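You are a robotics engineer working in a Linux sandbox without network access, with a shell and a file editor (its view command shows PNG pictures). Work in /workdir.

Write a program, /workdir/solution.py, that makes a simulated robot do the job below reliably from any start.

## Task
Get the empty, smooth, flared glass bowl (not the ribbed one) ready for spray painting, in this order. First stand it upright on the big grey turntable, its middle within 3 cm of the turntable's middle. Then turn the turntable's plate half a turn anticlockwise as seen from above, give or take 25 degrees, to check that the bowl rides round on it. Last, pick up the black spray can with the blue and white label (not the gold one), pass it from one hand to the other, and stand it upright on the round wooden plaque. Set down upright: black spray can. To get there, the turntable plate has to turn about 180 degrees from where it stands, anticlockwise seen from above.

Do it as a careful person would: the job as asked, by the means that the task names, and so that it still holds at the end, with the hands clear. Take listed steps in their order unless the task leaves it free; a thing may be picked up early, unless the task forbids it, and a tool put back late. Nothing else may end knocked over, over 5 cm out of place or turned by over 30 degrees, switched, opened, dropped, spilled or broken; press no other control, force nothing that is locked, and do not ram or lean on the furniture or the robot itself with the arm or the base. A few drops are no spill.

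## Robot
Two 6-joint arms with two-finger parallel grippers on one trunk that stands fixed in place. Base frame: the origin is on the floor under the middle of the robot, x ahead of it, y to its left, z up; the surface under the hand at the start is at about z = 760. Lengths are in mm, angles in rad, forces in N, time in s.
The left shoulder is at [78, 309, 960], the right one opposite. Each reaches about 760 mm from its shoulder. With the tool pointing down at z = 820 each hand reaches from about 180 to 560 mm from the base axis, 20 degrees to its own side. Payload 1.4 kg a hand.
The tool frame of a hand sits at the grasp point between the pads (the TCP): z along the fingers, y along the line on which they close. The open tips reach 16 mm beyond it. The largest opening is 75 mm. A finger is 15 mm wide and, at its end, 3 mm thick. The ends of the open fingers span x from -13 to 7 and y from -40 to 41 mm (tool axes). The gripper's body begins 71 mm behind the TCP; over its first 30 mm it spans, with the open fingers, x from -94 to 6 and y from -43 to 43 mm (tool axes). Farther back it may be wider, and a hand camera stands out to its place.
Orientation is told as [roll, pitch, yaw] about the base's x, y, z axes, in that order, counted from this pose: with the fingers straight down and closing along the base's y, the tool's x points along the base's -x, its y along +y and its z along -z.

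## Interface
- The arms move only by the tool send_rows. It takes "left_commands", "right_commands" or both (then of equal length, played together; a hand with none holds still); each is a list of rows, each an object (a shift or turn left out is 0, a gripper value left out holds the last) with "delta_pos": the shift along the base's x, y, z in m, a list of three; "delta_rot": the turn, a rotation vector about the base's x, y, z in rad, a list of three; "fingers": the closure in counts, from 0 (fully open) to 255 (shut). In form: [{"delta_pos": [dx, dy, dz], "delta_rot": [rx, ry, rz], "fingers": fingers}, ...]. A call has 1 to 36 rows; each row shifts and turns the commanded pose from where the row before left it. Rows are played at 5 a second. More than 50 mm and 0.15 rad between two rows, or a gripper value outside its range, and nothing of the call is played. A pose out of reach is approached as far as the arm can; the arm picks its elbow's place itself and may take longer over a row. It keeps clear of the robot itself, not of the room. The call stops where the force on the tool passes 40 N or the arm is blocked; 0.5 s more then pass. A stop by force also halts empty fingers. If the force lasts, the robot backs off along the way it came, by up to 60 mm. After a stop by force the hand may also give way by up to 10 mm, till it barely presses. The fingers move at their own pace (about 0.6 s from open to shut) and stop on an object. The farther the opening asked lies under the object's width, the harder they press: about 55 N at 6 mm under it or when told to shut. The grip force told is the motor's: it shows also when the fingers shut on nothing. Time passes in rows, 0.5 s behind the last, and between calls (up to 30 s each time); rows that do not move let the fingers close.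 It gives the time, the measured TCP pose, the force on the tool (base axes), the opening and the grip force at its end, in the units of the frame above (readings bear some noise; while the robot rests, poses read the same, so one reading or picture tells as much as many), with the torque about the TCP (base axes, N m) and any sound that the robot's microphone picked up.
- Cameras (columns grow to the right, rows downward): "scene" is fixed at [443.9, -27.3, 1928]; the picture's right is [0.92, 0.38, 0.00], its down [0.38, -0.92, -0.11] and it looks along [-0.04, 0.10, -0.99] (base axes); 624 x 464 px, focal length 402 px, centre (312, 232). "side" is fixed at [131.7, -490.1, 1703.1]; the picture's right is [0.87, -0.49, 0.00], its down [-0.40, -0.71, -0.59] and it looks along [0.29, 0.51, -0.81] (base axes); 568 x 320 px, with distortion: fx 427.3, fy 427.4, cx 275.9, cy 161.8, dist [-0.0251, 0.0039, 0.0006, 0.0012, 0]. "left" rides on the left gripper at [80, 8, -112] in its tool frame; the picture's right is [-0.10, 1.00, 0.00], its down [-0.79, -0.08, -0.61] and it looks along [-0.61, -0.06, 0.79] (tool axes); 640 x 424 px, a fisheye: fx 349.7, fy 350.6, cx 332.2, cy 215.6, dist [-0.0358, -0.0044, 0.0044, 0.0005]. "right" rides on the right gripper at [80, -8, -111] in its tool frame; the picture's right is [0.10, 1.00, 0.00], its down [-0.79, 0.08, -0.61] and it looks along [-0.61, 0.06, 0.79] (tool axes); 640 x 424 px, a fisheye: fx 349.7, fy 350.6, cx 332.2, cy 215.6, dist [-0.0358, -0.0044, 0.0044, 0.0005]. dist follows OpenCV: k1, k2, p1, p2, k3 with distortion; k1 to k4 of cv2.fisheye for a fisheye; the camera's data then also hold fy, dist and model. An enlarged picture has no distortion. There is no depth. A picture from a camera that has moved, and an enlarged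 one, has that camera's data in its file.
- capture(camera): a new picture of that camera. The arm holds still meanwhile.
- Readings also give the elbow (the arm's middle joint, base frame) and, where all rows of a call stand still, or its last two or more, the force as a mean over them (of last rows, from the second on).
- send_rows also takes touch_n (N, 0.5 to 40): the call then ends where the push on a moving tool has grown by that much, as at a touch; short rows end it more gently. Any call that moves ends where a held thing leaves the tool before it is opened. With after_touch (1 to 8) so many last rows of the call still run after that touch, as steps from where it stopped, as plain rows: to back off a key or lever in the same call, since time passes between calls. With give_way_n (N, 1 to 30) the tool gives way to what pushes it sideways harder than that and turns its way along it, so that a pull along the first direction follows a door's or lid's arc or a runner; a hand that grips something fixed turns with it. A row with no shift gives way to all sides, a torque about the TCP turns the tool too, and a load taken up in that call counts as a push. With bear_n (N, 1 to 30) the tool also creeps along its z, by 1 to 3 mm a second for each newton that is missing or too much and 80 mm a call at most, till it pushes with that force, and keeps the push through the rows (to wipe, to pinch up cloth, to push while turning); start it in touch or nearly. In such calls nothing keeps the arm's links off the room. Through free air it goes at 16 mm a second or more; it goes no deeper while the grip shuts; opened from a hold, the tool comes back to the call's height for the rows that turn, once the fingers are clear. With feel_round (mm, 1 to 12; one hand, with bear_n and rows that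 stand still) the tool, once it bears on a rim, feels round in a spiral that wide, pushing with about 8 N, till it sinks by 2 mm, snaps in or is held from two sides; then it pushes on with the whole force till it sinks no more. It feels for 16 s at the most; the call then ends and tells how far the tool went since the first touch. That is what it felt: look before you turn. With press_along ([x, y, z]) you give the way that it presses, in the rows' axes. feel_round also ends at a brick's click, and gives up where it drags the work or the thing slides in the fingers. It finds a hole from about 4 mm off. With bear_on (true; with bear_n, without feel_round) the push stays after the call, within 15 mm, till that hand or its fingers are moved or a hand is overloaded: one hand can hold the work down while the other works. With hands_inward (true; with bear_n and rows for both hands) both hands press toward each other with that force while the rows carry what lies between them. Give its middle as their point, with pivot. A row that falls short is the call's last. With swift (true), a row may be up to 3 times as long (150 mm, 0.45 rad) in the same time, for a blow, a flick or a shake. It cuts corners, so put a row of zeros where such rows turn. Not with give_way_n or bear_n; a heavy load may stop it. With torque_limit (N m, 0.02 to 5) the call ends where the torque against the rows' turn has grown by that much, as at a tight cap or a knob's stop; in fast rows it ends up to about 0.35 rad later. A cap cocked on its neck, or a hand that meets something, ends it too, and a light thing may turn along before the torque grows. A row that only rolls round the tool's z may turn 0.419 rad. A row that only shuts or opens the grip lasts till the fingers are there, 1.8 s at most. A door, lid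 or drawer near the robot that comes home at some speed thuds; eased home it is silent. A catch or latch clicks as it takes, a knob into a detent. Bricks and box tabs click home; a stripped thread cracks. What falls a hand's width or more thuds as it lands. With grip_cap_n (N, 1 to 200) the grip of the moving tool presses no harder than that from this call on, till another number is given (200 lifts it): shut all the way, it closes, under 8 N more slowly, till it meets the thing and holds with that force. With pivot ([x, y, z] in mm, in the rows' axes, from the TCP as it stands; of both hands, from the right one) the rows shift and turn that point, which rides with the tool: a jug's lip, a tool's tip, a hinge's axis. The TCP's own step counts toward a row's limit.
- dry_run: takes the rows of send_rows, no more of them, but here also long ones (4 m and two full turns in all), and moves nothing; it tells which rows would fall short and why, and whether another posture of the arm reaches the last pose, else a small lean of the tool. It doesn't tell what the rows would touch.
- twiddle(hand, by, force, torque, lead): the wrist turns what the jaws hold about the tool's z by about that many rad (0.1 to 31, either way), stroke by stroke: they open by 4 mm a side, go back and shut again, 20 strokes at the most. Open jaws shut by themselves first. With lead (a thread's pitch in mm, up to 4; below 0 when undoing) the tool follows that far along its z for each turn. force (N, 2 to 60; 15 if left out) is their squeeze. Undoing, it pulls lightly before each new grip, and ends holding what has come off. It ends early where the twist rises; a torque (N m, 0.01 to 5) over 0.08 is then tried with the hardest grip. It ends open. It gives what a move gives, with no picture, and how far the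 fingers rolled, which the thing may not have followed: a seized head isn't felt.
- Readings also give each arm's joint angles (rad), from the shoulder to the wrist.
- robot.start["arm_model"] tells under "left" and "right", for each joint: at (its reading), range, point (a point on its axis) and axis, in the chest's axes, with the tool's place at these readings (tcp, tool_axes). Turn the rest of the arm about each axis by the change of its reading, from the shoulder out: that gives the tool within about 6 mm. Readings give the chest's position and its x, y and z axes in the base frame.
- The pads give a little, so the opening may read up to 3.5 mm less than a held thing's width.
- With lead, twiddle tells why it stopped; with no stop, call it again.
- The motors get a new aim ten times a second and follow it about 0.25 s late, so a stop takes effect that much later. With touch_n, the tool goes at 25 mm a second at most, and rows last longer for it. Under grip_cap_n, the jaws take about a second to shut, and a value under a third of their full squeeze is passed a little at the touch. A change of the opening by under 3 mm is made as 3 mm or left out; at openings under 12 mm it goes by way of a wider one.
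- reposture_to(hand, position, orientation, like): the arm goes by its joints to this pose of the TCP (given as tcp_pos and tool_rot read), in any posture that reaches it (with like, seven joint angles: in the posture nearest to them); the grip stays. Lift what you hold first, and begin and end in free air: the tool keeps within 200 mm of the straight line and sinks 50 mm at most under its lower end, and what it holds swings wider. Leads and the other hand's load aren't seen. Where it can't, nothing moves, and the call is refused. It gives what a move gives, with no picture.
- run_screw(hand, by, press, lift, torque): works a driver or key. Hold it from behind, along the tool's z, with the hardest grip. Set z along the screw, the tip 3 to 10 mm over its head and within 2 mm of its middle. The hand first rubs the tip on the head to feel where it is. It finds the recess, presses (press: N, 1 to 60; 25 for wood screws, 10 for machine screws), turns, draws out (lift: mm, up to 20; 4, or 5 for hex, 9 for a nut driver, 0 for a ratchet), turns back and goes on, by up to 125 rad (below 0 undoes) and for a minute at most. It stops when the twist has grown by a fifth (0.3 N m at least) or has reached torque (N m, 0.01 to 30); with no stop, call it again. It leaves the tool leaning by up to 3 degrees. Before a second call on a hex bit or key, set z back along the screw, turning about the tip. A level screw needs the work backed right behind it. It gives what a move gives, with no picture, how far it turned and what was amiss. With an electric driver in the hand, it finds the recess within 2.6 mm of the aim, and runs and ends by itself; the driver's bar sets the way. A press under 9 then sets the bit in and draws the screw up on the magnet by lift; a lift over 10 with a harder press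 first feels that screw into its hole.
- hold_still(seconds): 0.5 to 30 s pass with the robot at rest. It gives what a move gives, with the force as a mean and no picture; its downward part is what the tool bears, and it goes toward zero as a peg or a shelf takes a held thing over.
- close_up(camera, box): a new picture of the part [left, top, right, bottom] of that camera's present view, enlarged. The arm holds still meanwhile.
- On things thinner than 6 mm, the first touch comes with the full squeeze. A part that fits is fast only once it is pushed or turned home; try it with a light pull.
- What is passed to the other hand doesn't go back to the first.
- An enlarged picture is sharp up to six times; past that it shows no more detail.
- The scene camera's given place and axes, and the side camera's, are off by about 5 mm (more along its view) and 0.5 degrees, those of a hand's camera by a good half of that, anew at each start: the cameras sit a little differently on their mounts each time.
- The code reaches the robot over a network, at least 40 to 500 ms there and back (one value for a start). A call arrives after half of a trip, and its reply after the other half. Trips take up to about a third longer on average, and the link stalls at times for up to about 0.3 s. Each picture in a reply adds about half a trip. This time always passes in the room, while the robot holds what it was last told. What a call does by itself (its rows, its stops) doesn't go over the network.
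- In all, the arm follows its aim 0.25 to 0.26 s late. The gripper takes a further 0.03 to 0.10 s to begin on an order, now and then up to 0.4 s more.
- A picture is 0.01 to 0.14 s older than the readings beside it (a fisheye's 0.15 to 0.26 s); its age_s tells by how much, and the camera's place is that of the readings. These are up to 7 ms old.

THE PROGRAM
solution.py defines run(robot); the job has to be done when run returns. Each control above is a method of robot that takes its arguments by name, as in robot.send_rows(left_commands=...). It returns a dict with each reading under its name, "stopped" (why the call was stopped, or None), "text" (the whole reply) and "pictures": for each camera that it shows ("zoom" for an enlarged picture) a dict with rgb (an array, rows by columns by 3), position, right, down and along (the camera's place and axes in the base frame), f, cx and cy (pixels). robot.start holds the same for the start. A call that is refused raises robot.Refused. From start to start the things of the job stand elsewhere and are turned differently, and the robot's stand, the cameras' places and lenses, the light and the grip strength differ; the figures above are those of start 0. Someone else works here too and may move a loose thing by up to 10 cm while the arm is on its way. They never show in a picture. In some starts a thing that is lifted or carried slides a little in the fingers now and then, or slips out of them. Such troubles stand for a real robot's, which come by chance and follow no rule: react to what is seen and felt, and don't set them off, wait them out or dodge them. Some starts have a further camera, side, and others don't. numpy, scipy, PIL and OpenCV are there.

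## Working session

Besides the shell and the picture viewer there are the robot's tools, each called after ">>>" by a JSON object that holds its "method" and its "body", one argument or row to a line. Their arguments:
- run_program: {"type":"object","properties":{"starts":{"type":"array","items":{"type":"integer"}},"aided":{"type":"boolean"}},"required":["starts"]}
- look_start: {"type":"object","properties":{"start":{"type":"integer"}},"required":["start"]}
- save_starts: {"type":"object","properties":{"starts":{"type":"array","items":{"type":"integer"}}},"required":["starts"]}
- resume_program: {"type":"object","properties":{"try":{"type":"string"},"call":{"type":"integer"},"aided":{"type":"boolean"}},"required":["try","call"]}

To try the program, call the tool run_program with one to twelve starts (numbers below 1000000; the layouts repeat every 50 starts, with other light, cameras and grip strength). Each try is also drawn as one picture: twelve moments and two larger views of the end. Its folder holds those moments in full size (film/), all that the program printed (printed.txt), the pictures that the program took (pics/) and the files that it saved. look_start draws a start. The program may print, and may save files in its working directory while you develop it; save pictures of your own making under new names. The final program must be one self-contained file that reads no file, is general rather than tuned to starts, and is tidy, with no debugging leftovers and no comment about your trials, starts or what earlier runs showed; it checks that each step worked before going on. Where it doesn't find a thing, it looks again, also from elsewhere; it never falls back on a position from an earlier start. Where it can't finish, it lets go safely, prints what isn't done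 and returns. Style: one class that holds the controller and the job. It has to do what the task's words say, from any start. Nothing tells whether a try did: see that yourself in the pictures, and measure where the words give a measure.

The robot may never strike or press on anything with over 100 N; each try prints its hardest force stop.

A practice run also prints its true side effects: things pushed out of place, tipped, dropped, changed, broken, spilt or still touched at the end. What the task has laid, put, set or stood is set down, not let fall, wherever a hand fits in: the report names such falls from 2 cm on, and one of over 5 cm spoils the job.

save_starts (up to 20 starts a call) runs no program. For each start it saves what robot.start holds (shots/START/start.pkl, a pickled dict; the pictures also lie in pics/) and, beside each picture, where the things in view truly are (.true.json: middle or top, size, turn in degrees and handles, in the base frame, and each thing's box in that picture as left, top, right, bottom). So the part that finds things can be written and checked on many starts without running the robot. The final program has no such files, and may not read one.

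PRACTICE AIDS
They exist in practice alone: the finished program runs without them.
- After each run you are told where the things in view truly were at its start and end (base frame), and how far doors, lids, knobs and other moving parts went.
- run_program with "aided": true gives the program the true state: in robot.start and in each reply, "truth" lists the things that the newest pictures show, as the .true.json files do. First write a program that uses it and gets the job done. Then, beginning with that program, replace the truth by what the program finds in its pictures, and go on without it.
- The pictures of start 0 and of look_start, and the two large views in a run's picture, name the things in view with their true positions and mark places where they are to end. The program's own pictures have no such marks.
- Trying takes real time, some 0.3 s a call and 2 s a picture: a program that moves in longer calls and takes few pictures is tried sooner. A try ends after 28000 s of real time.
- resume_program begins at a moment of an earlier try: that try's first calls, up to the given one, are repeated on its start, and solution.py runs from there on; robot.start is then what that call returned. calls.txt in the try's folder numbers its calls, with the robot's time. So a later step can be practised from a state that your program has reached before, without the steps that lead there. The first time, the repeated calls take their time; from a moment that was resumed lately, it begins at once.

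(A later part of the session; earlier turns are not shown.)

```bash
cd /workdir/dev; cat src/40_scene.py src/45_survey.py
```

```text
    # ------------------------------------------------------------------ the scene camera

    def scene_picture(self, raw=None, without_can=False):
        """A picture of the scene camera, whole or enlarged, with the robot and perhaps the can masked."""
        pic = self.picture(raw or self.robot.capture(camera="scene")["pictures"]["scene"])
        robot = np.zeros(pic["rgb"].shape[:2], np.uint8)
        corners = self.slab + SLAB_HALF * np.array(list(itertools.product((-1, 1), repeat=3)))
        cv2.fillConvexPoly(robot, cv2.convexHull(self.project(pic, corners).astype(np.int32)), 1)
        balls = [(vec(0, 0, np.arange(880, 1500, 30)), np.full(21, 35))]
        balls += [self.balls(hand, self.where(hand), self.gap(hand)) for hand in SIDE]
        if without_can and "can" in self.things:
            holders = [hand for hand, load in self.held.items() if load and load[0] == "can"]
            can = self.load_pose(holders[0]) if holders else self.things["can"]
            balls.append((carry(can, vec(0, 0, np.arange(0, 201, 20))), np.full(11, CAN_R - 5)))
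        for middles, radii in balls:
            sizes = (radii + 10) * pic["f"] / np.maximum((middles - pic["eye"]) @ pic["along"], 100)
            for (u, v), size in zip(self.project(pic, middles), sizes):
                cv2.circle(robot, (int(u), int(v)), int(size), 1, -1)
        pic["hidden"] = robot > 0
        pic["edges"] = self.edges(pic["rgb"], pic["hidden"])
        return pic

    def close_up(self, middle, radius, without_can=False):
        """An enlarged scene picture of a ball of space, or None where that is out of view."""
        whole = self.picture(self.robot.start["pictures"]["scene"])
        centre, size = self.project(whole, middle), whole["rgb"].shape[1::-1]
        half = max(radius * whole["f"] / ((middle - whole["eye"]) @ whole["along"]), 36)
        low, high = np.maximum(centre - half, 0), np.minimum(centre + half, size)
        if (high - low).min() < 20:
            return None
        box = [int(value) for value in (*low, *high)]
        return self.scene_picture(self.robot.close_up(camera="scene", box=box)["pictures"]["zoom"], without_can)

    def ring_places(self, pic, name):
        """The likeliest places of a round thing in a whole scene picture, the best first."""
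        radius, height, foot = {"plate": (PLATE_R, PLATE_TOP, PLATE_TOP), "plaque": (PLAQUE_R - 1, TABLE + 4, TABLE),
                                "bowl": (BOWL_R, TABLE + BOWL_H, TABLE),
                                "ribbed": (RIBBED_R, TABLE + RIBBED_H, TABLE)}[name]
        grid = vec(*np.meshgrid(np.arange(-20, 1100, 2.0), np.arange(-850, 850, 2.0)), height)
        pixels = self.project(pic, grid)
        rgb = self.sample(pic["rgb"], pixels)
        shown = self.sample((~pic["hidden"]).astype(np.float32), pixels) > 0.9
        field = self.edges(rgb, cv2.dilate((~shown).astype(np.uint8), np.ones((5, 5))) > 0)
        dx, dy = np.meshgrid(*[np.arange(-140, 141, 2.0)] * 2)
        r, turn = np.hypot(dx, dy), np.arctan2(dy, dx)

        def mean(image, kernel):
            return cv2.filter2D(image.astype(np.float32), -1, kernel.astype(np.float32), borderType=cv2.BORDER_CONSTANT)

        band = np.exp(-0.5 * ((r - radius) / 3) ** 2) / (pi * radius)
        score = mean(field[..., 0], band * np.cos(2 * turn)) + mean(field[..., 1], band * np.sin(2 * turn))
        score /= np.maximum(mean(shown, band / band.sum()), 0.6)
        inner = (r < 0.8 * radius) / (r < 0.8 * radius).sum()
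        seen = np.maximum(mean(shown, inner), 0.2)
        colour = rgb.astype(np.float32)
        tint = (colour[..., 0] - colour[..., 2]) / (colour.mean(-1) + 10)
        tint -= np.median(tint[shown & (grid[..., 0] > 450)])
        dark = colour.mean(-1) < 0.5 * np.median(colour.mean(-1)[shown & (grid[..., 0] > 450)])
        if name == "plaque":
            score *= np.clip(mean(tint * shown, inner) / seen / 0.1, 0, 1)
        elif name == "ribbed":
            score *= np.clip(0.5 + 5 * mean(dark * shown, inner) / seen, 0, 1)
        else:
            score *= np.clip(1 - 4 * mean((dark | (tint > 0.15)) * shown, inner) / seen, 0, 1)
        return [(value, pose([*grid[i, j, :2], foot])) for value, i, j in self.peaks(score, 21, 3)]

    @staticmethod
    def peaks(score, width, count):
        places = np.argwhere((score == maximum_filter(score, width)) & (score > 0))
        return sorted(((float(score[tuple(place)]), *place) for place in places), reverse=True)[:count]

    def can_looks(self, pic, T):
        """How much a picture looks like the black can at each of the poses T: a black top on a light label."""
        if "black" not in pic:
            colour = cv2.GaussianBlur(pic["rgb"].astype(np.float32), (0, 0), 0.8)
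            grey = colour.mean(-1) / np.percentile(colour.mean(-1)[~pic["hidden"]], 70)
            warm = (colour[..., 0] - colour[..., 2]) / (colour.mean(-1) + 20)
            warm -= np.median(warm[(grey > 0.9) & ~pic["hidden"]])
            black = np.clip((0.68 - grey) / 0.15, 0, 1) * np.clip((0.3 - np.abs(warm)) / 0.1, 0, 1)
            pic["black"] = np.where(pic["hidden"], 0.4, black).astype(np.float32)
        view = unit(pic["eye"] - T[..., :3, 3] - CAN_SHOULDER * T[..., :3, 2])
        slant = (view * T[..., :3, 2]).sum(-1, keepdims=True)
        side = unit(np.cross(T[..., :3, 2], view))
        upward, front = np.cross(view, side), np.cross(side, T[..., :3, 2])
        turns = np.linspace(-1, 1, 7)[:, None]

        def blackness(height, radius, first, second, span):
            points = (T[..., :3, 3] + height * T[..., :3, 2])[..., None, :] + radius * (
                np.cos(span * turns) * first[..., None, :] + np.sin(span * turns) * side[..., None, :])
            return self.sample(pic["black"], self.project(pic, points + second[..., None, :]), 0.4).mean(-1)

        top = (blackness(CAN_SHOULDER + 4, 26, upward, 0 * view, 1.5) + blackness(CAN_H - 8, 11, upward, 0 * view, 2.7)
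               + blackness(CAN_SHOULDER + 8, 28, front, 0 * view, 1.2)) / 3
        around = (blackness(CAN_SHOULDER, 44, side, 0 * view, 0) + blackness(CAN_SHOULDER, 44, -side, 0 * view, 0)
                  + blackness(CAN_H, 42, upward, 0 * view, 1.5) + blackness(110, CAN_R, front, 0 * view, 1.0)
                  + blackness(30, CAN_R + 4 * np.abs(slant[..., None, :]), front, 0 * view, 1.0)) / 5
        return top - around

    def can_places(self, pic):
        """The likeliest places of the upright can in a whole scene picture, the best first."""
        grid = pose(vec(*np.meshgrid(np.arange(180, 950, 6.0), np.arange(-650, 650, 6.0)), TABLE))
        return [(value, grid[i, j]) for value, i, j in self.peaks(self.can_looks(pic, grid), 13, 6)]

    def lying_can_places(self, pic):
        """The likeliest poses of a can that has fallen over, by its looks and its long straight sides."""
        grid = pose(vec(*np.meshgrid(np.arange(120, 850, 8.0), np.arange(-650, 650, 8.0)), TABLE + CAN_R))
        postures = spin(np.arange(48) * pi / 24) @ pose((-CAN_SHOULDER, 0, 0), (0, pi / 2, 0))
        sides = vec(0, [[-CAN_R], [CAN_R]], np.arange(10, CAN_SHOULDER, 20)).reshape(-1, 3)
        field, scores = 7 * cv2.GaussianBlur(pic["edges"], (0, 0), 2.5), []
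        for posture in postures:
            pixels = self.project(pic, carry(grid @ posture, sides))
            normal = unit(pixels[..., 1:2, :] - pixels[..., :1, :])[..., ::-1] * [1, -1]
            straight = self.agreement(field, pixels, normal)[0].mean(-1)
            scores.append(self.can_looks(pic, grid @ posture) * np.clip(straight, 0, None))
        best = np.argmax(scores, 0)
        return [(value, grid[i, j] @ postures[best[i, j]]) for value, i, j in self.peaks(np.max(scores, 0), 5, 4)]

    def ground(self, place, name):
        """The height at which a thing stands at a place."""
        if name in ("plate", "plaque"):
            return PLATE_TOP if name == "plate" else TABLE
        for under, radius, top in (("plate", PLATE_R, PLATE_TOP), ("plaque", PLAQUE_R - 6, PLAQUE_TOP)):
            if under in self.things and norm(place[:2] - self.things[under][:2, 3]) < radius:
                return top
        return TABLE

    def altitude(self, T, name):
        """How far a thing at the pose T, upright or lying, is above what would bear it."""
        return T[2, 3] - self.ground(T[:3, 3], name) - CAN_R * lies(T)

    def lettering(self, pic, T):
        """How well the top of a can at the pose T shows as plain black, with white print toward the trigger."""
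        x, y = np.meshgrid(np.arange(HEAD_X[0] + 2, HEAD_X[1] - 2, 0.5), np.arange(2 - HEAD_Y, HEAD_Y - 2, 0.5))
        grey = self.sample(pic["rgb"], self.project(pic, carry(T, vec(x, y, CAN_H)))).mean(-1) + 20
        light = np.clip(grey / np.percentile(grey, 30) - 1.25, 0, 0.5) * 2
        printed = (np.abs(x + 13) < 6.5) & (np.abs(y) < 13)
        return light[printed].mean() - 3 * light[~printed].mean()

    def fit(self, pic, name, T):
        """Fits a thing that stands near the pose T to a scene picture. Returns its support and pose."""
        def step(T, shift, turn, seeds):
            spread = np.diag([shift, shift, 0.01, 1e-4, 1e-4, turn]) ** 2
            pivot = carry(T, [CAN_SHOULDER * UP])[0] if lies(T) else T[:3, 3]
            twist, _, found = self.align(pic, self.outline(name, T, pic["eye"]), pivot, spread, seeds)
            return self.support(found), pose(pivot + twist[:3], twist[3:]) @ pose(-pivot) @ T

        if name != "can":
            return step(step(T, 8, 1e-4, 400)[1], 1.5, 1e-4, 30)
        fits = [step(T @ spin(turn), 6, 0.2, 500) for turn in np.arange(12) * pi / 6]
        T = max(fits, key=lambda fit: fit[0] + self.lettering(pic, fit[1]))[1]
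        fits = [step(T @ spin(turn), 1.5, 0.06, 100) for turn in (-0.2, -0.1, 0, 0.1, 0.2)]
        support, T = max(fits, key=lambda fit: fit[0])
        return support * np.clip(self.can_looks(pic, T) / 0.6, 0, 1), T

    def inspect(self, name, T):
        """Looks closely for a thing near the pose T. Returns its support and pose."""
        height, radius = {"plate": (0, 140), "plaque": (6, 80), "bowl": (75, 115), "can": (135, 85)}[name]
        pic = self.close_up(carry(T, [height * UP])[0], 165 if lies(T) else radius, name != "can")
        if pic is None:
            return 0.0, T
        support, T = self.fit(pic, name, T)
        rise = -self.altitude(T, name)
        return self.fit(pic, name, raised(T, rise)) if abs(rise) > 1 else (support, T)

    def locate(self, pic, name, lying=False):
        """Finds a thing from a whole scene picture on. Returns its pose, or None."""
        if name in self.things and "tool" not in pic and not lying:
            x, y, _ = place = self.things[name][:3, 3]
            support, T = self.inspect(name, upright((x, y, self.ground(place, name)), self.things[name]))
            if support > 0.5:
                return T
        best, found = 0.2, None
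        can_places = self.lying_can_places if lying else self.can_places
        for score, T in can_places(pic) if name == "can" else self.ring_places(pic, name):
            if best < min(score, 1) - 0.15 or found is None:
                support, T = self.fit(pic, name, T) if "tool" in pic else self.inspect(name, T)
                if support > 0.5 and support * min(score, 1) > best:
                    best, found = support * min(score, 1), T
        return found

    def locate_slab(self, pic):
        """Finds the front edge of the robot's stand as the scene camera sees it."""
        x, y, z = SLAB_MIDDLE + SLAB_HALF
        z -= 2 * SLAB_HALF[2] * (pic["eye"][0] > x)
        edge = self.polyline([(x, -y, z), (x, y, z)], 8)
        grey = pic["rgb"].mean(-1).astype(np.float32)
        shifts = np.arange(-30, 31.0)
        profile = self.sample(grey, self.project(pic, edge[:, None, :3] + shifts[:, None] * [1, 0, 0]), np.nan)
        steps = np.nan_to_num(profile[:, 4:] - profile[:, :-4]).mean(0)
        if steps.max() > 10:
            self.slab = SLAB_MIDDLE + [shifts[2:-2][steps.argmax()], 0, 0]

    def tick_angle(self, pic):
        """The direction of the plate's red tick from its middle, or None where it doesn't show."""
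        colour = pic["rgb"].astype(np.float32)
        red = (colour[..., 0] - colour[..., 1:].max(-1)) / (colour[..., 0] + 30)
        turns, radii = np.arange(-pi, pi, 0.005), np.arange(99, 112, 2.0)[:, None]
        ring = self.things["plate"][:3, 3] + vec(radii * np.cos(turns), radii * np.sin(turns), 0)
        redness = self.sample(red, self.project(pic, ring)).mean(0)
        redness -= (np.roll(redness, 12) + np.roll(redness, -12)) / 2
        return turns[redness.argmax()] if redness.max() > 0.06 else None
```

```bash
cd /workdir/dev; cat src/50_plan.py
```

```text
    # ------------------------------------------------------------------ choosing grasps

    @staticmethod
    def worry(room):
        """The cost of having only so much room."""
        return np.where(room > 2, 10 * np.exp(-np.maximum(room, 0) / 10), np.inf)

    def access(self, hand, name, T, lift=True, ignore=()):
        """The cost of coming to grasp poses T with open fingers, or leaving them, and of lifting from there."""
        ignore = (name, *ignore)
        room = self.room(hand, T, OPENING[name], ignore=ignore)
        good = room > 0
        for step in (backed(T[good], STANDOFF[name]), raised(T[good], CARRY_HEIGHT[name] + 5))[:1 + lift]:
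            room[good] = np.minimum(room[good], self.room(hand, step, OPENING[name], ignore=ignore))
        return self.worry(room)

    def strain(self, hand, A, B):
        """The cost of the wrist's change from tool poses A to B, and of passing the joints' ends on the way."""
        midway = nudge(A, np.multiply.outer([0.3, 0.5, 0.7], between(A, B)))
        beyond = np.clip(-self.leeway(hand, midway).min(0) / 8, 0, 12)
        return ((self.joints(hand, A) - self.joints(hand, B))[..., 3:] ** 2).sum(-1) / 8 + beyond

    @staticmethod
    def bowl_grasps():
        """Pinches of the bowl's wall under its rim (the camera to either side, by turns about its axis)."""
        return spin(TURNS) @ tool((-79, 0, 81), 0, BOWL_LEAN, np.array([[-pi / 2], [pi / 2]])) @ pose((8, 0, 0))

    def can_grasps(self):
        """Grasps of the can (kinds by turns about its axis), their costs, and which kinds are by the head.

        The head of an upright can is taken by its flat sides, the body from any side that is clear of the trigger."""
        lying = lies(self.things["can"])
        head = [(pitch, flip) for pitch in radians(np.arange(-80, 81, 10)) for flip in (0, pi)
                if pitch * np.cos(flip) > -1.05]
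        body = [(height, radians(dip), flip) for height in (105, 125, 145)
                for dip, flip in ((0, 0), (10, 0), (0, pi), (20, pi))]
        kinds = [tool((0, 0, 219), 0, pitch, flip) @ pose((3, 0, 0)) for pitch, flip in head]
        kinds += [tool((0 if lying else 7, 0, height), 0, pi / 2 - dip, flip) for height, dip, flip in body]
        costs = [pitch ** 2 / 2 for pitch, _ in head]
        costs += [abs(height - 130) / 30 + 2.5 * (flip == 0) for height, _, flip in body]
        grasps, by_head = spin(TURNS) @ np.array(kinds)[:, None], np.arange(len(kinds)) < len(head)
        top = np.vstack([TRIGGER, vec([-22, -6, 10], 0, 218, 20)])
        balls = self.gripper_balls(2 * CAN_R)
        apart = norm(carry(grasps, balls[:, :3])[..., None, :] - top[:, :3], axis=-1)
        room = (apart - top[:, 3] - balls[:, 3:]).min((2, 3))
        fitting = np.where(by_head[:, None], np.where((TURNS != 0) | lying, np.inf, 0), self.worry(room - 4))
        return grasps, np.array(costs)[:, None] + fitting, by_head

    def free_spots(self, name, spacing):
        """Poses on the bare table where a thing could stand, between places that are known to bear things."""
        radius = BOWL_R if name == "bowl" else CAN_R + 20
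        places = vec(*np.meshgrid(np.arange(210, 720, spacing), np.arange(-500, 501, spacing)), TABLE).reshape(-1, 3)
        places = np.vstack([places, vec(*self.things[name][:2, 3], TABLE)])
        places = places[Delaunay(self.footing).find_simplex(places[:, :2]) >= 0]
        room = self.clearance(places[:, None] + vec(0, 0, [5, 90, 180]), radius, ("table", name))
        colour = self.overview["rgb"].astype(np.float32)
        grey, warm = colour.mean(-1), (colour[..., 0] - colour[..., 2]) / (colour.mean(-1) + 20)
        usual = [np.median(self.sample(image, self.project(self.overview, places))) for image in (grey, warm)]
        odd = ((grey < 0.45 * usual[0]) | (np.abs(warm - usual[1]) > 0.15)).astype(np.float32)
        patch = np.vstack([self.ring(r, 0, 16)[:, :3] for r in (15, 30, 45)])
        share = self.sample(odd, self.project(self.overview, places[:, None] + patch), 1.0).mean(-1)
        own = norm(places[:, :2] - self.things[name][:2, 3], axis=1) < 30
        return pose(places[(room > 10) & ((share < 0.07) | own)])

    def reaches(self, hand, name, T, **room):
        """Whether an empty hand has a way to where it begins to close in on the grasp pose T."""
        return self.free_route(hand, backed(T, STANDOFF[name]), gap=OPENING[name], **room) is not None

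    def carry_way(self, hand, load, start, spot):
        """A way for a load from the tool pose start to above a spot: a level one, unless the load has to be righted."""
        goal = raised(spot, CARRY_HEIGHT[load[0]]) @ inv(load[1])
        if lies(start @ load[1]):
            return self.free_route(hand, goal, 20, start, gap=2 * CAN_R, load=load, ignore=(load[0],))
        return self.level_route(hand, load, start, goal, gap=30, ignore=(load[0], "table"))

    def landing(self, hand, load, start, place):
        """The spot, turned as suits best, on which a load can be stood at a place from the tool pose start, or None."""
        spots = place @ spin(TURNS)
        costs = (self.access(hand, load[0], spots @ inv(load[1]), ignore=("plate", "plaque"))
                 + self.strain(hand, start, spots @ inv(load[1]))
                 + 0.4 * np.abs(wrap(heading_of(spots) - heading_of(start @ load[1]))))
        for i in np.argsort(costs)[:3]:
            if costs[i] < np.inf and self.carry_way(hand, load, start, spots[i]) is not None:
                return spots[i]
        return None

    def plan_move(self, name, spots, spot_costs=0.0, hands=tuple(SIDE)):
        """The best way to stand a thing on one of the spots with one hand: (cost, hand, grasp, pose at the end)."""
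        grasps, costs = (self.bowl_grasps(), 0.0) if name == "bowl" else self.can_grasps()[:2]
        here, options = self.things[name], []
        for hand in hands:
            take = self.access(hand, name, here @ grasps) + costs
            leave = self.access(hand, name, spots[:, None, None] @ grasps, ignore=("plate", "plaque"))
            twist = np.abs(wrap(TURNS - heading_of(here) - TURNS[:, None]))
            total = take[:, :, None] + leave[:, :, None] + 0.4 * twist + np.reshape(spot_costs, (-1, 1, 1, 1))
            s, k, i, j = np.nonzero(total < np.inf)
            total[s, k, i, j] += self.strain(hand, here @ grasps[k, i], spots[s] @ grasps[k, j])
            for index in np.argsort(total, axis=None)[:12]:
                s, k, i, j = np.unravel_index(index, total.shape)
                options.append((total[s, k, i, j], hand, grasps[k, i], spots[s] @ spin(TURNS[j] - TURNS[i])))
        for cost, hand, grasp, end in sorted(options, key=lambda option: option[0]):
            start = raised(here, CARRY_HEIGHT[name]) @ grasp
            if (cost < np.inf and self.carry_way(hand, (name, inv(grasp)), start, end) is not None
                    and self.reaches(hand, name, here @ grasp)):
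                return cost, hand, grasp, end
        return np.inf, None, None, None

    def can_spot(self):
        """The pose nearest to the plaque's middle where the can has room to stand."""
        shifts = vec(*np.meshgrid(*[np.arange(-36, 37, 2.0)] * 2), 0).reshape(-1, 3)
        places = self.things["plaque"][:3, 3] + shifts + (PLAQUE_TOP - TABLE) * UP
        room = self.clearance(places[:, None] + vec(0, 0, [33, 60, 90, 150]), CAN_R, ("table", "plaque", "can"))
        return pose(places[np.argmin(norm(shifts, axis=1) + 4 * np.maximum(6 - room, 0))])

    def plan_pass(self):
        """The best way to pass the can: (giver, its grasp, the can's pose at the meeting, the taker's grasp)."""
        every, costs, by_head = self.can_grasps()
        kind, turn = np.nonzero(costs < np.inf)
        grasps, here, goal = every[kind, turn], self.things["can"], self.can_spot()
        spots = raised(np.vstack([self.free_spots("can", 45), goal[None]]), CARRY_HEIGHT["can"])
        meetings = (spots[:, None] @ spin(TURNS)).reshape(-1, 4, 4)
        detour = (cdist(meetings[:, :2, 3], [here[:2, 3], goal[:2, 3]]).sum(1) / 400
                  + 0.3 * np.abs(wrap(heading_of(meetings) - heading_of(here))))
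        meet = {hand: self.access(hand, "can", spots[:, None, None] @ every, False, ("arm",))
                [:, kind, (np.arange(len(TURNS))[:, None] + turn) % len(TURNS)].reshape(len(meetings), -1)
                + costs[kind, turn] for hand in SIDE}
        options = []
        for giver, taker in OTHER.items():
            give = meet[giver] + self.access(giver, "can", here @ grasps) + 1.5 * ~by_head[kind] + detour[:, None]
            get, ends = meet[taker].copy(), self.access(taker, "can", goal @ every, ignore=("plaque",))
            m, a = np.nonzero(give < np.inf)
            give[m, a] += self.strain(giver, here @ grasps[a], meetings[m] @ grasps[a])
            for k in range(len(every)):
                m, b = np.nonzero((get < np.inf) & (kind == k))
                good = np.argsort(ends[k])[:8]
                onward = self.strain(taker, (meetings[m] @ grasps[b])[:, None], goal @ every[k, good]) + ends[k, good]
                get[m, b] += onward.min(1)
            odds = give + get.min(1, keepdims=True) - self.rng.gumbel(size=give.shape)
            m, a = np.unravel_index(np.argsort(odds, axis=None)[:800].repeat(3), give.shape)
            odds = np.where(by_head[kind[a], None] & by_head[kind], np.inf, get[m])
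            b = (odds - self.rng.gumbel(size=odds.shape)).argmin(1)
            room = self.between_hands(giver, meetings[m] @ grasps[a], meetings[m] @ grasps[b])
            total = give[m, a] + get[m, b] + self.worry(room - 4) + 50 * (giver == self.receiver)
            options += [(total[i], giver, grasps[a[i]], meetings[m[i]], grasps[b[i]]) for i in np.argsort(total)[:8]]
        for cost, giver, grasp, meeting, taking in sorted(options, key=lambda option: option[0]):
            start, spot = raised(here, CARRY_HEIGHT["can"]) @ grasp, raised(meeting, -CARRY_HEIGHT["can"])
            load, taker = ("can", inv(grasp)), OTHER[giver]
            holding = self.balls(giver, meeting @ grasp, OPEN_GAP, load)
            if (cost < np.inf and self.carry_way(giver, load, start, spot) is not None
                    and self.landing(taker, ("can", inv(taking)), meeting @ taking, goal) is not None
                    and self.reaches(giver, "can", here @ grasp)
                    and self.reaches(taker, "can", meeting @ taking, other=holding, ignore=("can",))):
                return giver, grasp, meeting, taking
        raise Setback("there is no way to pass the can")

    def between_hands(self, giver, giving, taking):
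        """The room between the arms at pairs of grasps, while one comes to the can and the other then leaves it."""
        depths = np.array([0, STANDOFF["can"]])
        first, sizes = self.balls(giver, backed(giving[:, None], depths))
        second, radii = self.balls(OTHER[giver], backed(taking[:, None], depths))
        reach = np.tile(sizes, 2)[:, None] + np.tile(radii, 2)
        return np.array([(cdist(np.vstack(a), np.vstack(b)) - reach).min() for a, b in zip(first, second)])

    def plan_stroke(self, angle):
        """The best stroke of shut fingertips on the plate's rim toward a turn by this angle: (hand, tool poses)."""
        step = radians(5)
        turns = np.sign(angle) * step * np.arange(72)
        count = min(int(abs(angle) / step) + 1, 19)
        ways = np.array([tool((-104, 0, 0), slant, tilt, roll) @ pose((0, 0, -16))
                         for slant in (-0.6, -0.3, 0, 0.3, 0.6) for tilt in radians([20, 30, 40, 50])
                         for roll in (-pi / 2, pi / 2, pi)])
        T = self.things["plate"] @ spin(turns)[None] @ ways[:, None]
        options = []
        for hand in SIDE:
            room = np.minimum(self.room(hand, T, 0, ignore=("plate",)), self.room(hand, raised(T, 35), 0))
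            worst = cost = self.worry(room - 5) + 0.3 * np.abs(np.arccos(-T[..., 2, 2]) - 0.6)
            for length in range(1, count + 1):
                worst = np.maximum(worst, np.roll(cost, -length, axis=1))
                way, first = np.unravel_index(worst.argmin(), worst.shape)
                options.append((worst.min() + 4 * count / length, hand, ways[way], turns[first], length * step))
        for cost, hand, way, first, length in sorted(options, key=lambda option: option[0]):
            turns = first + np.sign(angle) * np.linspace(0, min(length, abs(angle)), int(length / 0.05) + 3)
            stroke = self.things["plate"] @ spin(turns) @ way
            if cost < np.inf and self.free_route(hand, raised(stroke[0], 35), gap=0) is not None:
                return hand, stroke
        raise Setback("neither hand can reach the plate's rim")
```

```bash
cd /workdir/dev; cat src/60_job.py; cat hook.py | head -150
```

```text
    # ------------------------------------------------------------------ handling things

    def take(self, hand, name, grasp):
        """Brings a hand to a grasp, guided by its camera, and shuts it."""
        goal = self.things[name] @ grasp
        self.set_gap(hand, OPENING[name])
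        self.travel(hand, backed(goal, STANDOFF[name]))
        self.engaged[hand] = name
        for share, doubt in ((1, 30), (0.6, 12), (0, 4.5)):
            stop = backed(goal, share * STANDOFF[name])
            self.settle(hand, stop, 8, tries=1)
            if not self.sight(hand, name, doubt) and share:
                raise Setback(f"the {name} is not where it was seen")
            self.settle(hand, stop, 4 if share == 1 else 2.5)
        if norm(between(self.where(hand), goal)[:3]) > 8:
            raise Setback(f"the {hand} hand does not get to the {name}")
        self.set_gap(hand, 0)
        width = 4 if name == "bowl" else 2 * (CAN_R if grasp[2, 3] < CAN_SHOULDER else HEAD_Y)
        if not max(width - 6, 0.8) < self.gap(hand) < width + 6:
            raise Setback(f"the fingers did not close well on the {name}")
        self.held[hand] = (name, inv(self.where(hand)) @ self.things[name])

    def load_pose(self, hand):
        return self.where(hand) @ self.held[hand][1]

    def level(self, hand, place, within=4):
        """Measures how the load sits, and brings it upright to a place, turned a little if the arm needs that."""
        self.sight_load(hand)
        load, turns = self.held[hand], np.linspace(-0.3, 0.3, 7)
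        goals = upright(place, self.load_pose(hand)) @ spin(turns) @ inv(load[1])
        room = self.room(hand, goals, self.gap(hand), load, ("table", *WORK))
        self.settle(hand, goals[np.argmax(np.minimum(room, 8) - 20 * np.abs(turns))], within)

    def lift(self, hand):
        """Takes up the load's weight and brings it to its carrying height, level unless it was lying."""
        name, T = self.held[hand][0], self.load_pose(hand)
        height = max(CARRY_HEIGHT[name] - self.altitude(T, name), 0)
        above = raised(self.where(hand), height)
        self.bear(hand, WEIGHT[name])
        self.settle(hand, above, 6, speed=6)
        if not lies(T):
            self.level(hand, T[:3, 3] + height * UP)

    def bring(self, hand, spot):
        """Carries the load, low and upright, to above a spot, in legs that make up for its sliding in the fingers."""
        name, seat = self.held[hand]
        way = self.carry_way(hand, (name, seat), self.where(hand), spot)
        if way is None:
            raise Setback(f"there is no clear way for the {name}")
        for steps in np.array_split(np.arange(1, len(way)), len(way) // 8 + 1):
            if steps[0] > 1:
                self.sight_load(hand)
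            leg = way[steps[0] - 1:steps[-1] + 1] @ seat @ inv(self.held[hand][1])
            self.settle(hand, leg[0], 9, tries=1)
            self.follow(hand, leg, 15)

    def set_down(self, hand, place):
        """Stands the load, which is above a place, on it and lets go."""
        self.level(hand, place + 12 * UP, 3)
        self.glide(hand, raised(self.where(hand), place[2] - self.load_pose(hand)[2, 3]), 3)
        self.let_go(hand)

    def let_go(self, hand):
        """Hands the load's weight over to what is under it, and draws the hand back. A load that sinks on is kept."""
        name, start = self.held[hand][0], self.where(hand)
        self.relax(hand)
        if self.relax(hand) > 10:
            self.burden[hand] = WEIGHT[name]
            self.glide(hand, raised(start, 12), 5)
            raise Setback(f"nothing bears the {name} here")
        self.disown(hand)
        self.back_off(hand)

    def disown(self, hand):
        """Notes that a hand's load now stands under where it was held."""
        name, T = self.held[hand][0], self.load_pose(hand)
        self.things[name] = upright((*T[:2, 3], self.ground(T[:3, 3], name)), T)
        self.held[hand] = None

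    def back_off(self, hand):
        """Opens a hand that is at a thing and draws it back without brushing the thing."""
        name, here = self.engaged[hand], self.where(hand)
        self.held[hand] = None
        if name in OPENING:
            self.set_gap(hand, OPENING[name])
        self.engaged[hand] = None
        if name:
            self.bear(hand, 0)
        if name == "can":
            self.leave_can(hand, here)
        elif name == "bowl":
            self.settle(hand, here, 2.5, tries=2)
            self.glide(hand, backed(here, STANDOFF[name]), 9)
        elif name:
            self.glide(hand, raised(here, 35), 9)

    def leave_can(self, hand, start):
        """Draws open fingers back from the can in steps, keeping it midway between them by sight."""
        can = inv(start) @ self.things["can"]
        abreast = can[:3, 3] - (can[:3, 3] @ can[:3, 2]) * can[:3, 2]
        start = start @ pose((0, np.clip(abreast[1], -6, 6), 0))
        for depth in (0, 16):
            self.settle(hand, backed(start, depth), 4, speed=5, tries=1)
            self.sight(hand, "can", 9)
            self.settle(hand, backed(start, depth), 1.5, tries=2)
        self.glide(hand, backed(start, STANDOFF["can"]), 7)

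    def has_moved(self, name):
        """Looks whether a thing has been moved, and notes where to. One that is hidden counts as unmoved."""
        T = self.locate(self.scene_picture(without_can=True), name)
        if T is None or not 6 < norm(T[:2, 3] - self.things[name][:2, 3]) < 130:
            return False
        self.things[name] = T
        return True

    def deliver(self, hand, under):
        """Stands the load on the plate or the plaque, following this if it is moved meanwhile."""
        self.has_moved(under)
        for _ in range(4):
            place = self.things[under] if under == "plate" else self.can_spot()
            spot = self.landing(hand, self.held[hand], self.where(hand), place)
            if spot is None:
                break
            self.bring(hand, spot)
            if self.sight(hand, under, 20) or not self.has_moved(under):
                return self.set_down(hand, spot[:3, 3])
        raise Setback(f"the {hand} hand cannot bring the {self.held[hand][0]} to the {under}")

    def stand_on_table(self, hand, spot):
        """Carries the load to a free spot of the table and stands it there."""
        self.bring(hand, spot)
        self.sight(hand)
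        self.set_down(hand, spot[:3, 3])

    def put_aside(self, hand):
        """Stands a hand's load on a free spot of the table nearby, or else right where it is."""
        name = self.held[hand][0]
        self.lift(hand)
        here, spots = self.load_pose(hand)[:3, 3], self.free_spots(name, 20)
        for place in spots[np.argsort(norm(spots[:, :3, 3] - here, axis=1))[:60:12]]:
            spot = self.landing(hand, self.held[hand], self.where(hand), place)
            if spot is not None:
                return self.stand_on_table(hand, spot)
        self.set_down(hand, vec(*here[:2], self.ground(here, name)))

    def clear_hands(self):
        """Empties both hands without letting anything fall, and parks the arms."""
        for hand in SIDE:
            if self.held[hand] and not self.grips(hand):
                self.disown(hand)
                self.burden[hand] = 0.0
        if all(self.held.values()):
            self.bear(self.giver, WEIGHT["can"])
            self.back_off(OTHER[self.giver])
        for hand in sorted(SIDE, key=lambda hand: bool(self.held[hand])):
            if self.held[hand]:
                self.park(OTHER[hand])
                self.put_aside(hand)
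            self.back_off(hand)
        for hand in SIDE:
            self.park(hand)

    # ------------------------------------------------------------------ the job

    def find(self, name):
        """Finds a thing with the scene camera, or else with a hand's. The can may cover the plaque."""
        T = self.locate(self.overview, name)
        around = [self.things[name][:3, 3]] if name in self.things else []
        if T is None and name == "can":
            T = self.locate(self.overview, name, lying=True)
        if T is None and name == "plaque" and around:
            covered = cdist(carry(self.things["can"], spaced(0 * UP, CAN_H * UP)), around).min() < PLAQUE_R
            T = self.things[name] if covered else None
        for place, hand in itertools.product(around + [(450, 150, TABLE), (450, -250, TABLE)], SIDE):
            if T is None:
                self.look_at(hand, np.array(place) + [(0, 0, 0), (80, 0, 0), (-80, 0, 0), (0, 80, 0), (0, -80, 0)])
                T = self.locate(self.hand_picture(hand), name)
                self.park(hand)
        if T is None:
            raise Setback(f"the {name} is nowhere to be seen")
        self.things[name] = T

    def find_tick(self):
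        """Finds the direction of the plate's tick with the scene camera, or else with a hand's."""
        plate = self.things["plate"]
        pic = self.close_up(plate[:3, 3], 130)
        tick = self.tick_angle(pic) if pic else None
        for hand, side in itertools.product(("right", "left"), (1, -1)):
            if tick is None:
                self.look_at(hand, plate[:3, 3] + side * self.ring(100, 0, 12)[:7, :3])
                self.sight(hand, "plate")
                tick = self.tick_angle(self.hand_picture(hand))
                self.park(hand)
        if tick is None:
            raise Setback("the plate's tick does not show")
        return tick

    def survey(self):
        """Finds the job's things and how far the plate has turned."""
        self.overview = self.scene_picture()
        if not self.things:
            self.locate_slab(self.overview)
            for score, T in self.ring_places(self.overview, "ribbed")[:1]:
                if score > 0.68:
                    self.things["ribbed"] = T
        for name in WORK:
            self.find(name)
        feet = [carry(T, self.ring(FOOT_R[name], 0, 12)[:, :3])[:, :2] for name, T in self.things.items()]
        self.footing = np.vstack([self.footing, *feet])
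        tick = self.find_tick()
        if self.first_tick is None:
            self.first_tick = tick
        self.turned = wrap(tick - self.first_tick - 2) + 2

    def place_bowl(self):
        """Stands the bowl on the plate, or first where a hand that reaches the plate can take it."""
        plate = self.things["plate"]
        cost, hand, grasp, spot = self.plan_move("bowl", plate[None])
        direct = cost < 3
        if not direct:
            spots, grasps = self.free_spots("bowl", 30), self.bowl_grasps()
            onward = np.min([self.access(h, "bowl", spots[:, None, None] @ grasps).min((1, 2))
                             + self.access(h, "bowl", plate @ grasps, ignore=("plate",)).min() for h in SIDE], 0)
            away = norm(spots[:, :2, 3] - self.things["bowl"][:2, 3], axis=1)
            staged = self.plan_move("bowl", spots, onward + norm(spots[:, :2, 3] - plate[:2, 3], axis=1) / 150
                                    + 10 * (away < 50))
            direct = cost <= staged[0]
            if not direct:
                cost, hand, grasp, spot = staged
        if hand is None:
            raise Setback("neither hand can move the bowl")
        self.take(hand, "bowl", grasp)
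        self.lift(hand)
        if direct:
            self.deliver(hand, "plate")
        else:
            self.stand_on_table(hand, spot)

    def turn_plate(self):
        """Gives the plate one stroke with shut fingertips near its rim."""
        hand, way = self.plan_stroke(pi - self.turned)
        self.set_gap(hand, 0)
        self.travel(hand, raised(way[0], 35))
        self.engaged[hand] = "plate"
        if not self.sight(hand, "plate"):
            raise Setback("the plate is not where it was seen")
        self.settle(hand, raised(way[0], 10), 3)
        self.glide(hand, way[0], 4)
        self.bear(hand, -PRESS)
        self.follow(hand, way, 8)
        self.back_off(hand)

    def right_can(self):
        """Stands a can that has fallen over on the table again, if possible with the hand that it was passed to."""
        spots = self.free_spots("can", 45)
        away = norm(spots[:, :3, 3] - self.things["can"][:3, 3], axis=1)
        for hands in ([self.receiver], SIDE) if self.receiver else (SIDE,):
            _, hand, grasp, spot = self.plan_move("can", spots, away / 150, hands)
            if hand:
                self.take(hand, "can", grasp)
                self.lift(hand)
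                return self.stand_on_table(hand, spot)
        raise Setback("neither hand can stand the can up")

    def move_can(self):
        """Takes the can, passes it to the other hand unless that is done, and stands it on the plaque."""
        if lies(self.things["can"]):
            return self.right_can()
        if self.receiver:
            _, hand, grasp, _ = self.plan_move("can", self.can_spot()[None], hands=[self.receiver])
            if hand:
                self.take(hand, "can", grasp)
                self.lift(hand)
                return self.deliver(hand, "plaque")
        self.giver, grasp, meeting, taking = self.plan_pass()
        giver, taker = self.giver, OTHER[self.giver]
        self.take(giver, "can", grasp)
        self.lift(giver)
        self.bring(giver, raised(meeting, -CARRY_HEIGHT["can"]))
        self.level(giver, meeting[:3, 3])
        self.things["can"] = self.load_pose(giver)
        self.take(taker, "can", taking)
        self.bear(giver, WEIGHT["can"] / 2)
        self.bear(taker, WEIGHT["can"])
        self.bear(giver, 0)
        self.receiver = taker
        self.back_off(giver)
        self.park(giver)
        self.level(taker, meeting[:3, 3])
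        self.deliver(taker, "plaque")

    def steps_left(self):
        """What is still to do, in order, as (description, step)."""
        def off(name, T):
            return norm(self.things[name][:2, 3] - T[:2, 3])

        seen = self.first_tick is not None
        steps = [("the bowl is not on the turntable's middle", self.place_bowl,
                  seen and off("bowl", self.things["plate"]) < 21),
                 ("the plate has not made its half turn", self.turn_plate, abs(self.turned - pi) < radians(11)),
                 ("the can is not passed over and stood on the plaque", self.move_can,
                  self.receiver and off("can", self.can_spot()) < 19 and not lies(self.things["can"]))]
        return [(text, step) for text, step, done in steps if not done]

    def run(self):
        """Looks, does the first step that is still due, and looks again, till all is done."""
        for hand in SIDE:
            self.fit_mount(hand, self.robot.start["pictures"][hand])
        setbacks = []
        for rounds_left in range(ROUNDS, 0, -1):
            try:
                self.clear_hands()
                if len(setbacks) > 3 and len(set(setbacks[-4:])) == 1:
                    break
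                self.survey()
                steps = self.steps_left()
                if not steps or rounds_left <= 3:
                    break
                for hand in SIDE:
                    if not self.sightings[hand]:
                        self.calibrate(hand)
                        self.park(hand)
                steps[0][1]()
                setbacks.clear()
            except Setback as setback:
                setbacks.append(str(setback))
                print(f"Setback: {setback}.")
        undone = "; ".join(text for text, _ in self.steps_left())
        print(f"Not done: {undone}." if undone else "Done.")


def run(robot):
    Job(robot).run()
import pickle, traceback, builtins
np.set_printoptions(precision=1,suppress=True,linewidth=220)
NM={'plate':'turntable plate','plaque':'round wooden plaque','bowl':'flared bowl','can':'black spray paint can'}
def tw(t): return f'{t[:3]} {np.degrees(t[3:])}'
class Spy:
    def __init__(s,r): s.r=r; s.start=r.start; s.Refused=r.Refused; s.n=0; s.truth={}; s.last=None
    def __getattr__(s,k):
        f=getattr(s.r,k)
        def g(**kw):
            s.n+=1; o=f(**kw); s.last=o
            if o.get('pictures') and o.get('truth'): s.fresh={t['name']:t for t in o['truth']}; s.truth.update(s.fresh)
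            return o
        return g
class Dev(Job):
    def __init__(s,r):
        super().__init__(Spy(r)); s.out=open('log.txt','w'); s.last_align=None; globals()['print']=s.say; s.dump=[]
    def say(s,*a): s.log('SAY',*a); builtins.print(str(a[0])[:150],*a[1:])
    def log(s,*a): builtins.print(f'#{s.robot.n} t{s.now["time_s"]:.0f}',*a,file=s.out,flush=True)
    def tr(s,name,T):
        t=s.robot.truth.get(NM.get(name))
        if not t: return ''
        h={'bowl':47,'can':113.5,'plaque':6,'plate':-4}[name]
        return f'| vs true {carry(T,[(0,0,h)])[0]-t["centre"]} tilt {np.degrees(lean(T)):.1f}/{t.get("tilt")} z{t.get("foot_top_z",[0])[0]}'+(f' dyaw {np.degrees(wrap(heading_of(T)-radians(t["yaw"]))):.0f}' if name=='can' else '')
    def send(s,hand,targets,fingers=None,**kw):
        before=s.reading(hand); r=None; aim=getattr(s,'aim',None); s.aim=None
        try: super().send(hand,targets,fingers)
        except Setback as e: r=str(e); raise
        finally:
            o=s.now; q=s.joints(hand,s.reading(hand)); lead=s.joints(hand,targets[-1])-q; k=s.sag(hand,q,1.0)/FRICTION
            if len(targets)>1 or r or norm(between(before,s.reading(hand))[:3])>1.5:
                s.log(f'  {hand[0]} {len(targets)}r',f'f{fingers}' if fingers is not None else '','at',s.reading(hand)[:3,3].round(),'miss '+tw(between(aim,s.reading(hand))) if aim is not None else 'moved '+tw(between(before,s.reading(hand))),f'B{s.burden[hand]:.1f}/{(lead/FRICTION)@k/(k@k):.1f}','F',np.array(o[hand+'_force']).round(),'w',o[hand+'_grip_width'],r or '',{k:v for k,v in o.items() if not k.startswith(('left_','right_','chest','left joints','right joints')) and k not in('time_s','text','pictures','stopped','truth')} or '')
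    def anchor(s,hand,a,b):
        t=between(s.reading(hand),s.command[hand]); s.log(f'ANCHOR{a} {hand}',tw(t),f'{norm(t/([a]*3+[b]*3)):.2f}'); super().anchor(hand,a,b)
    def drive(s,hand,targets,burden=None):
        s.aim=targets[-1]; super().drive(hand,targets,burden)
    def align(s,pic,outline,pivot,spread,seeds=1500):
        r=super().align(pic,outline,pivot,spread,seeds); s.aligns=getattr(s,'aligns',[])[-3:]+[(pic,outline,pivot,r)]; return r
    def draw(s,tag,k):
        im=None
        for pic,outline,pivot,(t,_,found) in s.aligns[-k:]:
            if im is None:
                im=(255*(pic['rgb']/255.)**0.8).astype(np.uint8); im[pic['hidden']]//=2
                for u,v in s.drawn(pic,outline,pivot,np.zeros((1,6)))[0][0]:
                    if abs(u)+abs(v)<4000: cv2.circle(im,(int(u),int(v)),1,(0,90,255),-1)
            for (u,v),f in zip(s.drawn(pic,outline,pivot,t[None])[0][0],found):
                if abs(u)+abs(v)<4000: cv2.circle(im,(int(u),int(v)),1,(0,200,0) if f>0.5 else (255,0,0),-1)
        cv2.putText(im,f'{s.robot.n} {tag}',(5,18),0,0.6,(255,0,255),2); cv2.imwrite(f'v{s.robot.n:03d}.jpg',im[:,:,::-1])
    def hand_picture(s,hand):
        pic=super().hand_picture(hand)
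        s.dump.append((s.robot.n,hand,{k:v for k,v in s.now.items() if k not in('pictures','text')},{k:v for k,v in pic.items() if k not in('rgb','edges','hidden')},dict(s.things),dict(s.held),dict(s.mount),{h:list(v) for h,v in s.sightings.items()},dict(s.robot.truth)))
        return pic
    def sight(s,hand,focus=None,*a):
        T=s.where(hand); ok=super().sight(hand,focus,*a); r=s.support(s.aligns[-1][3][2])
        s.log(f"SIGHT {hand} {focus} sup {r:.2f}{'' if ok else ' REJECTED'} change",tw(between(T,s.where(hand))),'err',tw(s.error(hand,s.reading(hand))),s.tr(focus,s.things[focus]) if focus else ''); s.draw(f'{hand} {focus} {r:.2f}',2 if focus else 1); return ok
    def sight_load(s,hand,**kw):
        n,a=s.held[hand]; super().sight_load(hand); r=s.support(s.aligns[-1][3][2]); T=s.where(hand)
        s.log(f'LOAD {hand} {n} sup {r:.2f} change',tw(between(T@a,T@s.held[hand][1])),s.tr(n,T@s.held[hand][1])); s.draw(f'{hand} load {r:.2f}',2); return r
    def inspect(s,name,T):
        r=super().inspect(name,T); s.log(f'INSPECT {name} sup {r[0]:.2f} at',r[1][:3,3],s.tr(name,r[1])); return r
    def steps_left(s):
        r=super().steps_left(); s.log(f'TURN {np.degrees(s.turned):.1f} true',s.robot.truth.get('turntable plate',{}).get('now'),'left',len(r)); return r
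def traced(name):
    def f(s,*a,**k):
        s.log(name.upper(),*[x if isinstance(x,str) else (f'{x[:3,3]}z{x[:3,2]*10}' if getattr(x,'shape',0)==(4,4) else '') for x in a]); return getattr(Job,name)(s,*a,**k)
    setattr(Dev,name,f)
for n in 'take relax lift bring set_down let_go survey place_bowl turn_plate move_can deliver calibrate leave_can'.split():
    if hasattr(Job,n): traced(n)
def run(robot):
    j=Dev(robot)
    try: j.run()
    except Exception: j.log(traceback.format_exc()); builtins.print(traceback.format_exc()[-300:])
    pickle.dump(j.dump,open('dump.pkl','wb'))
```

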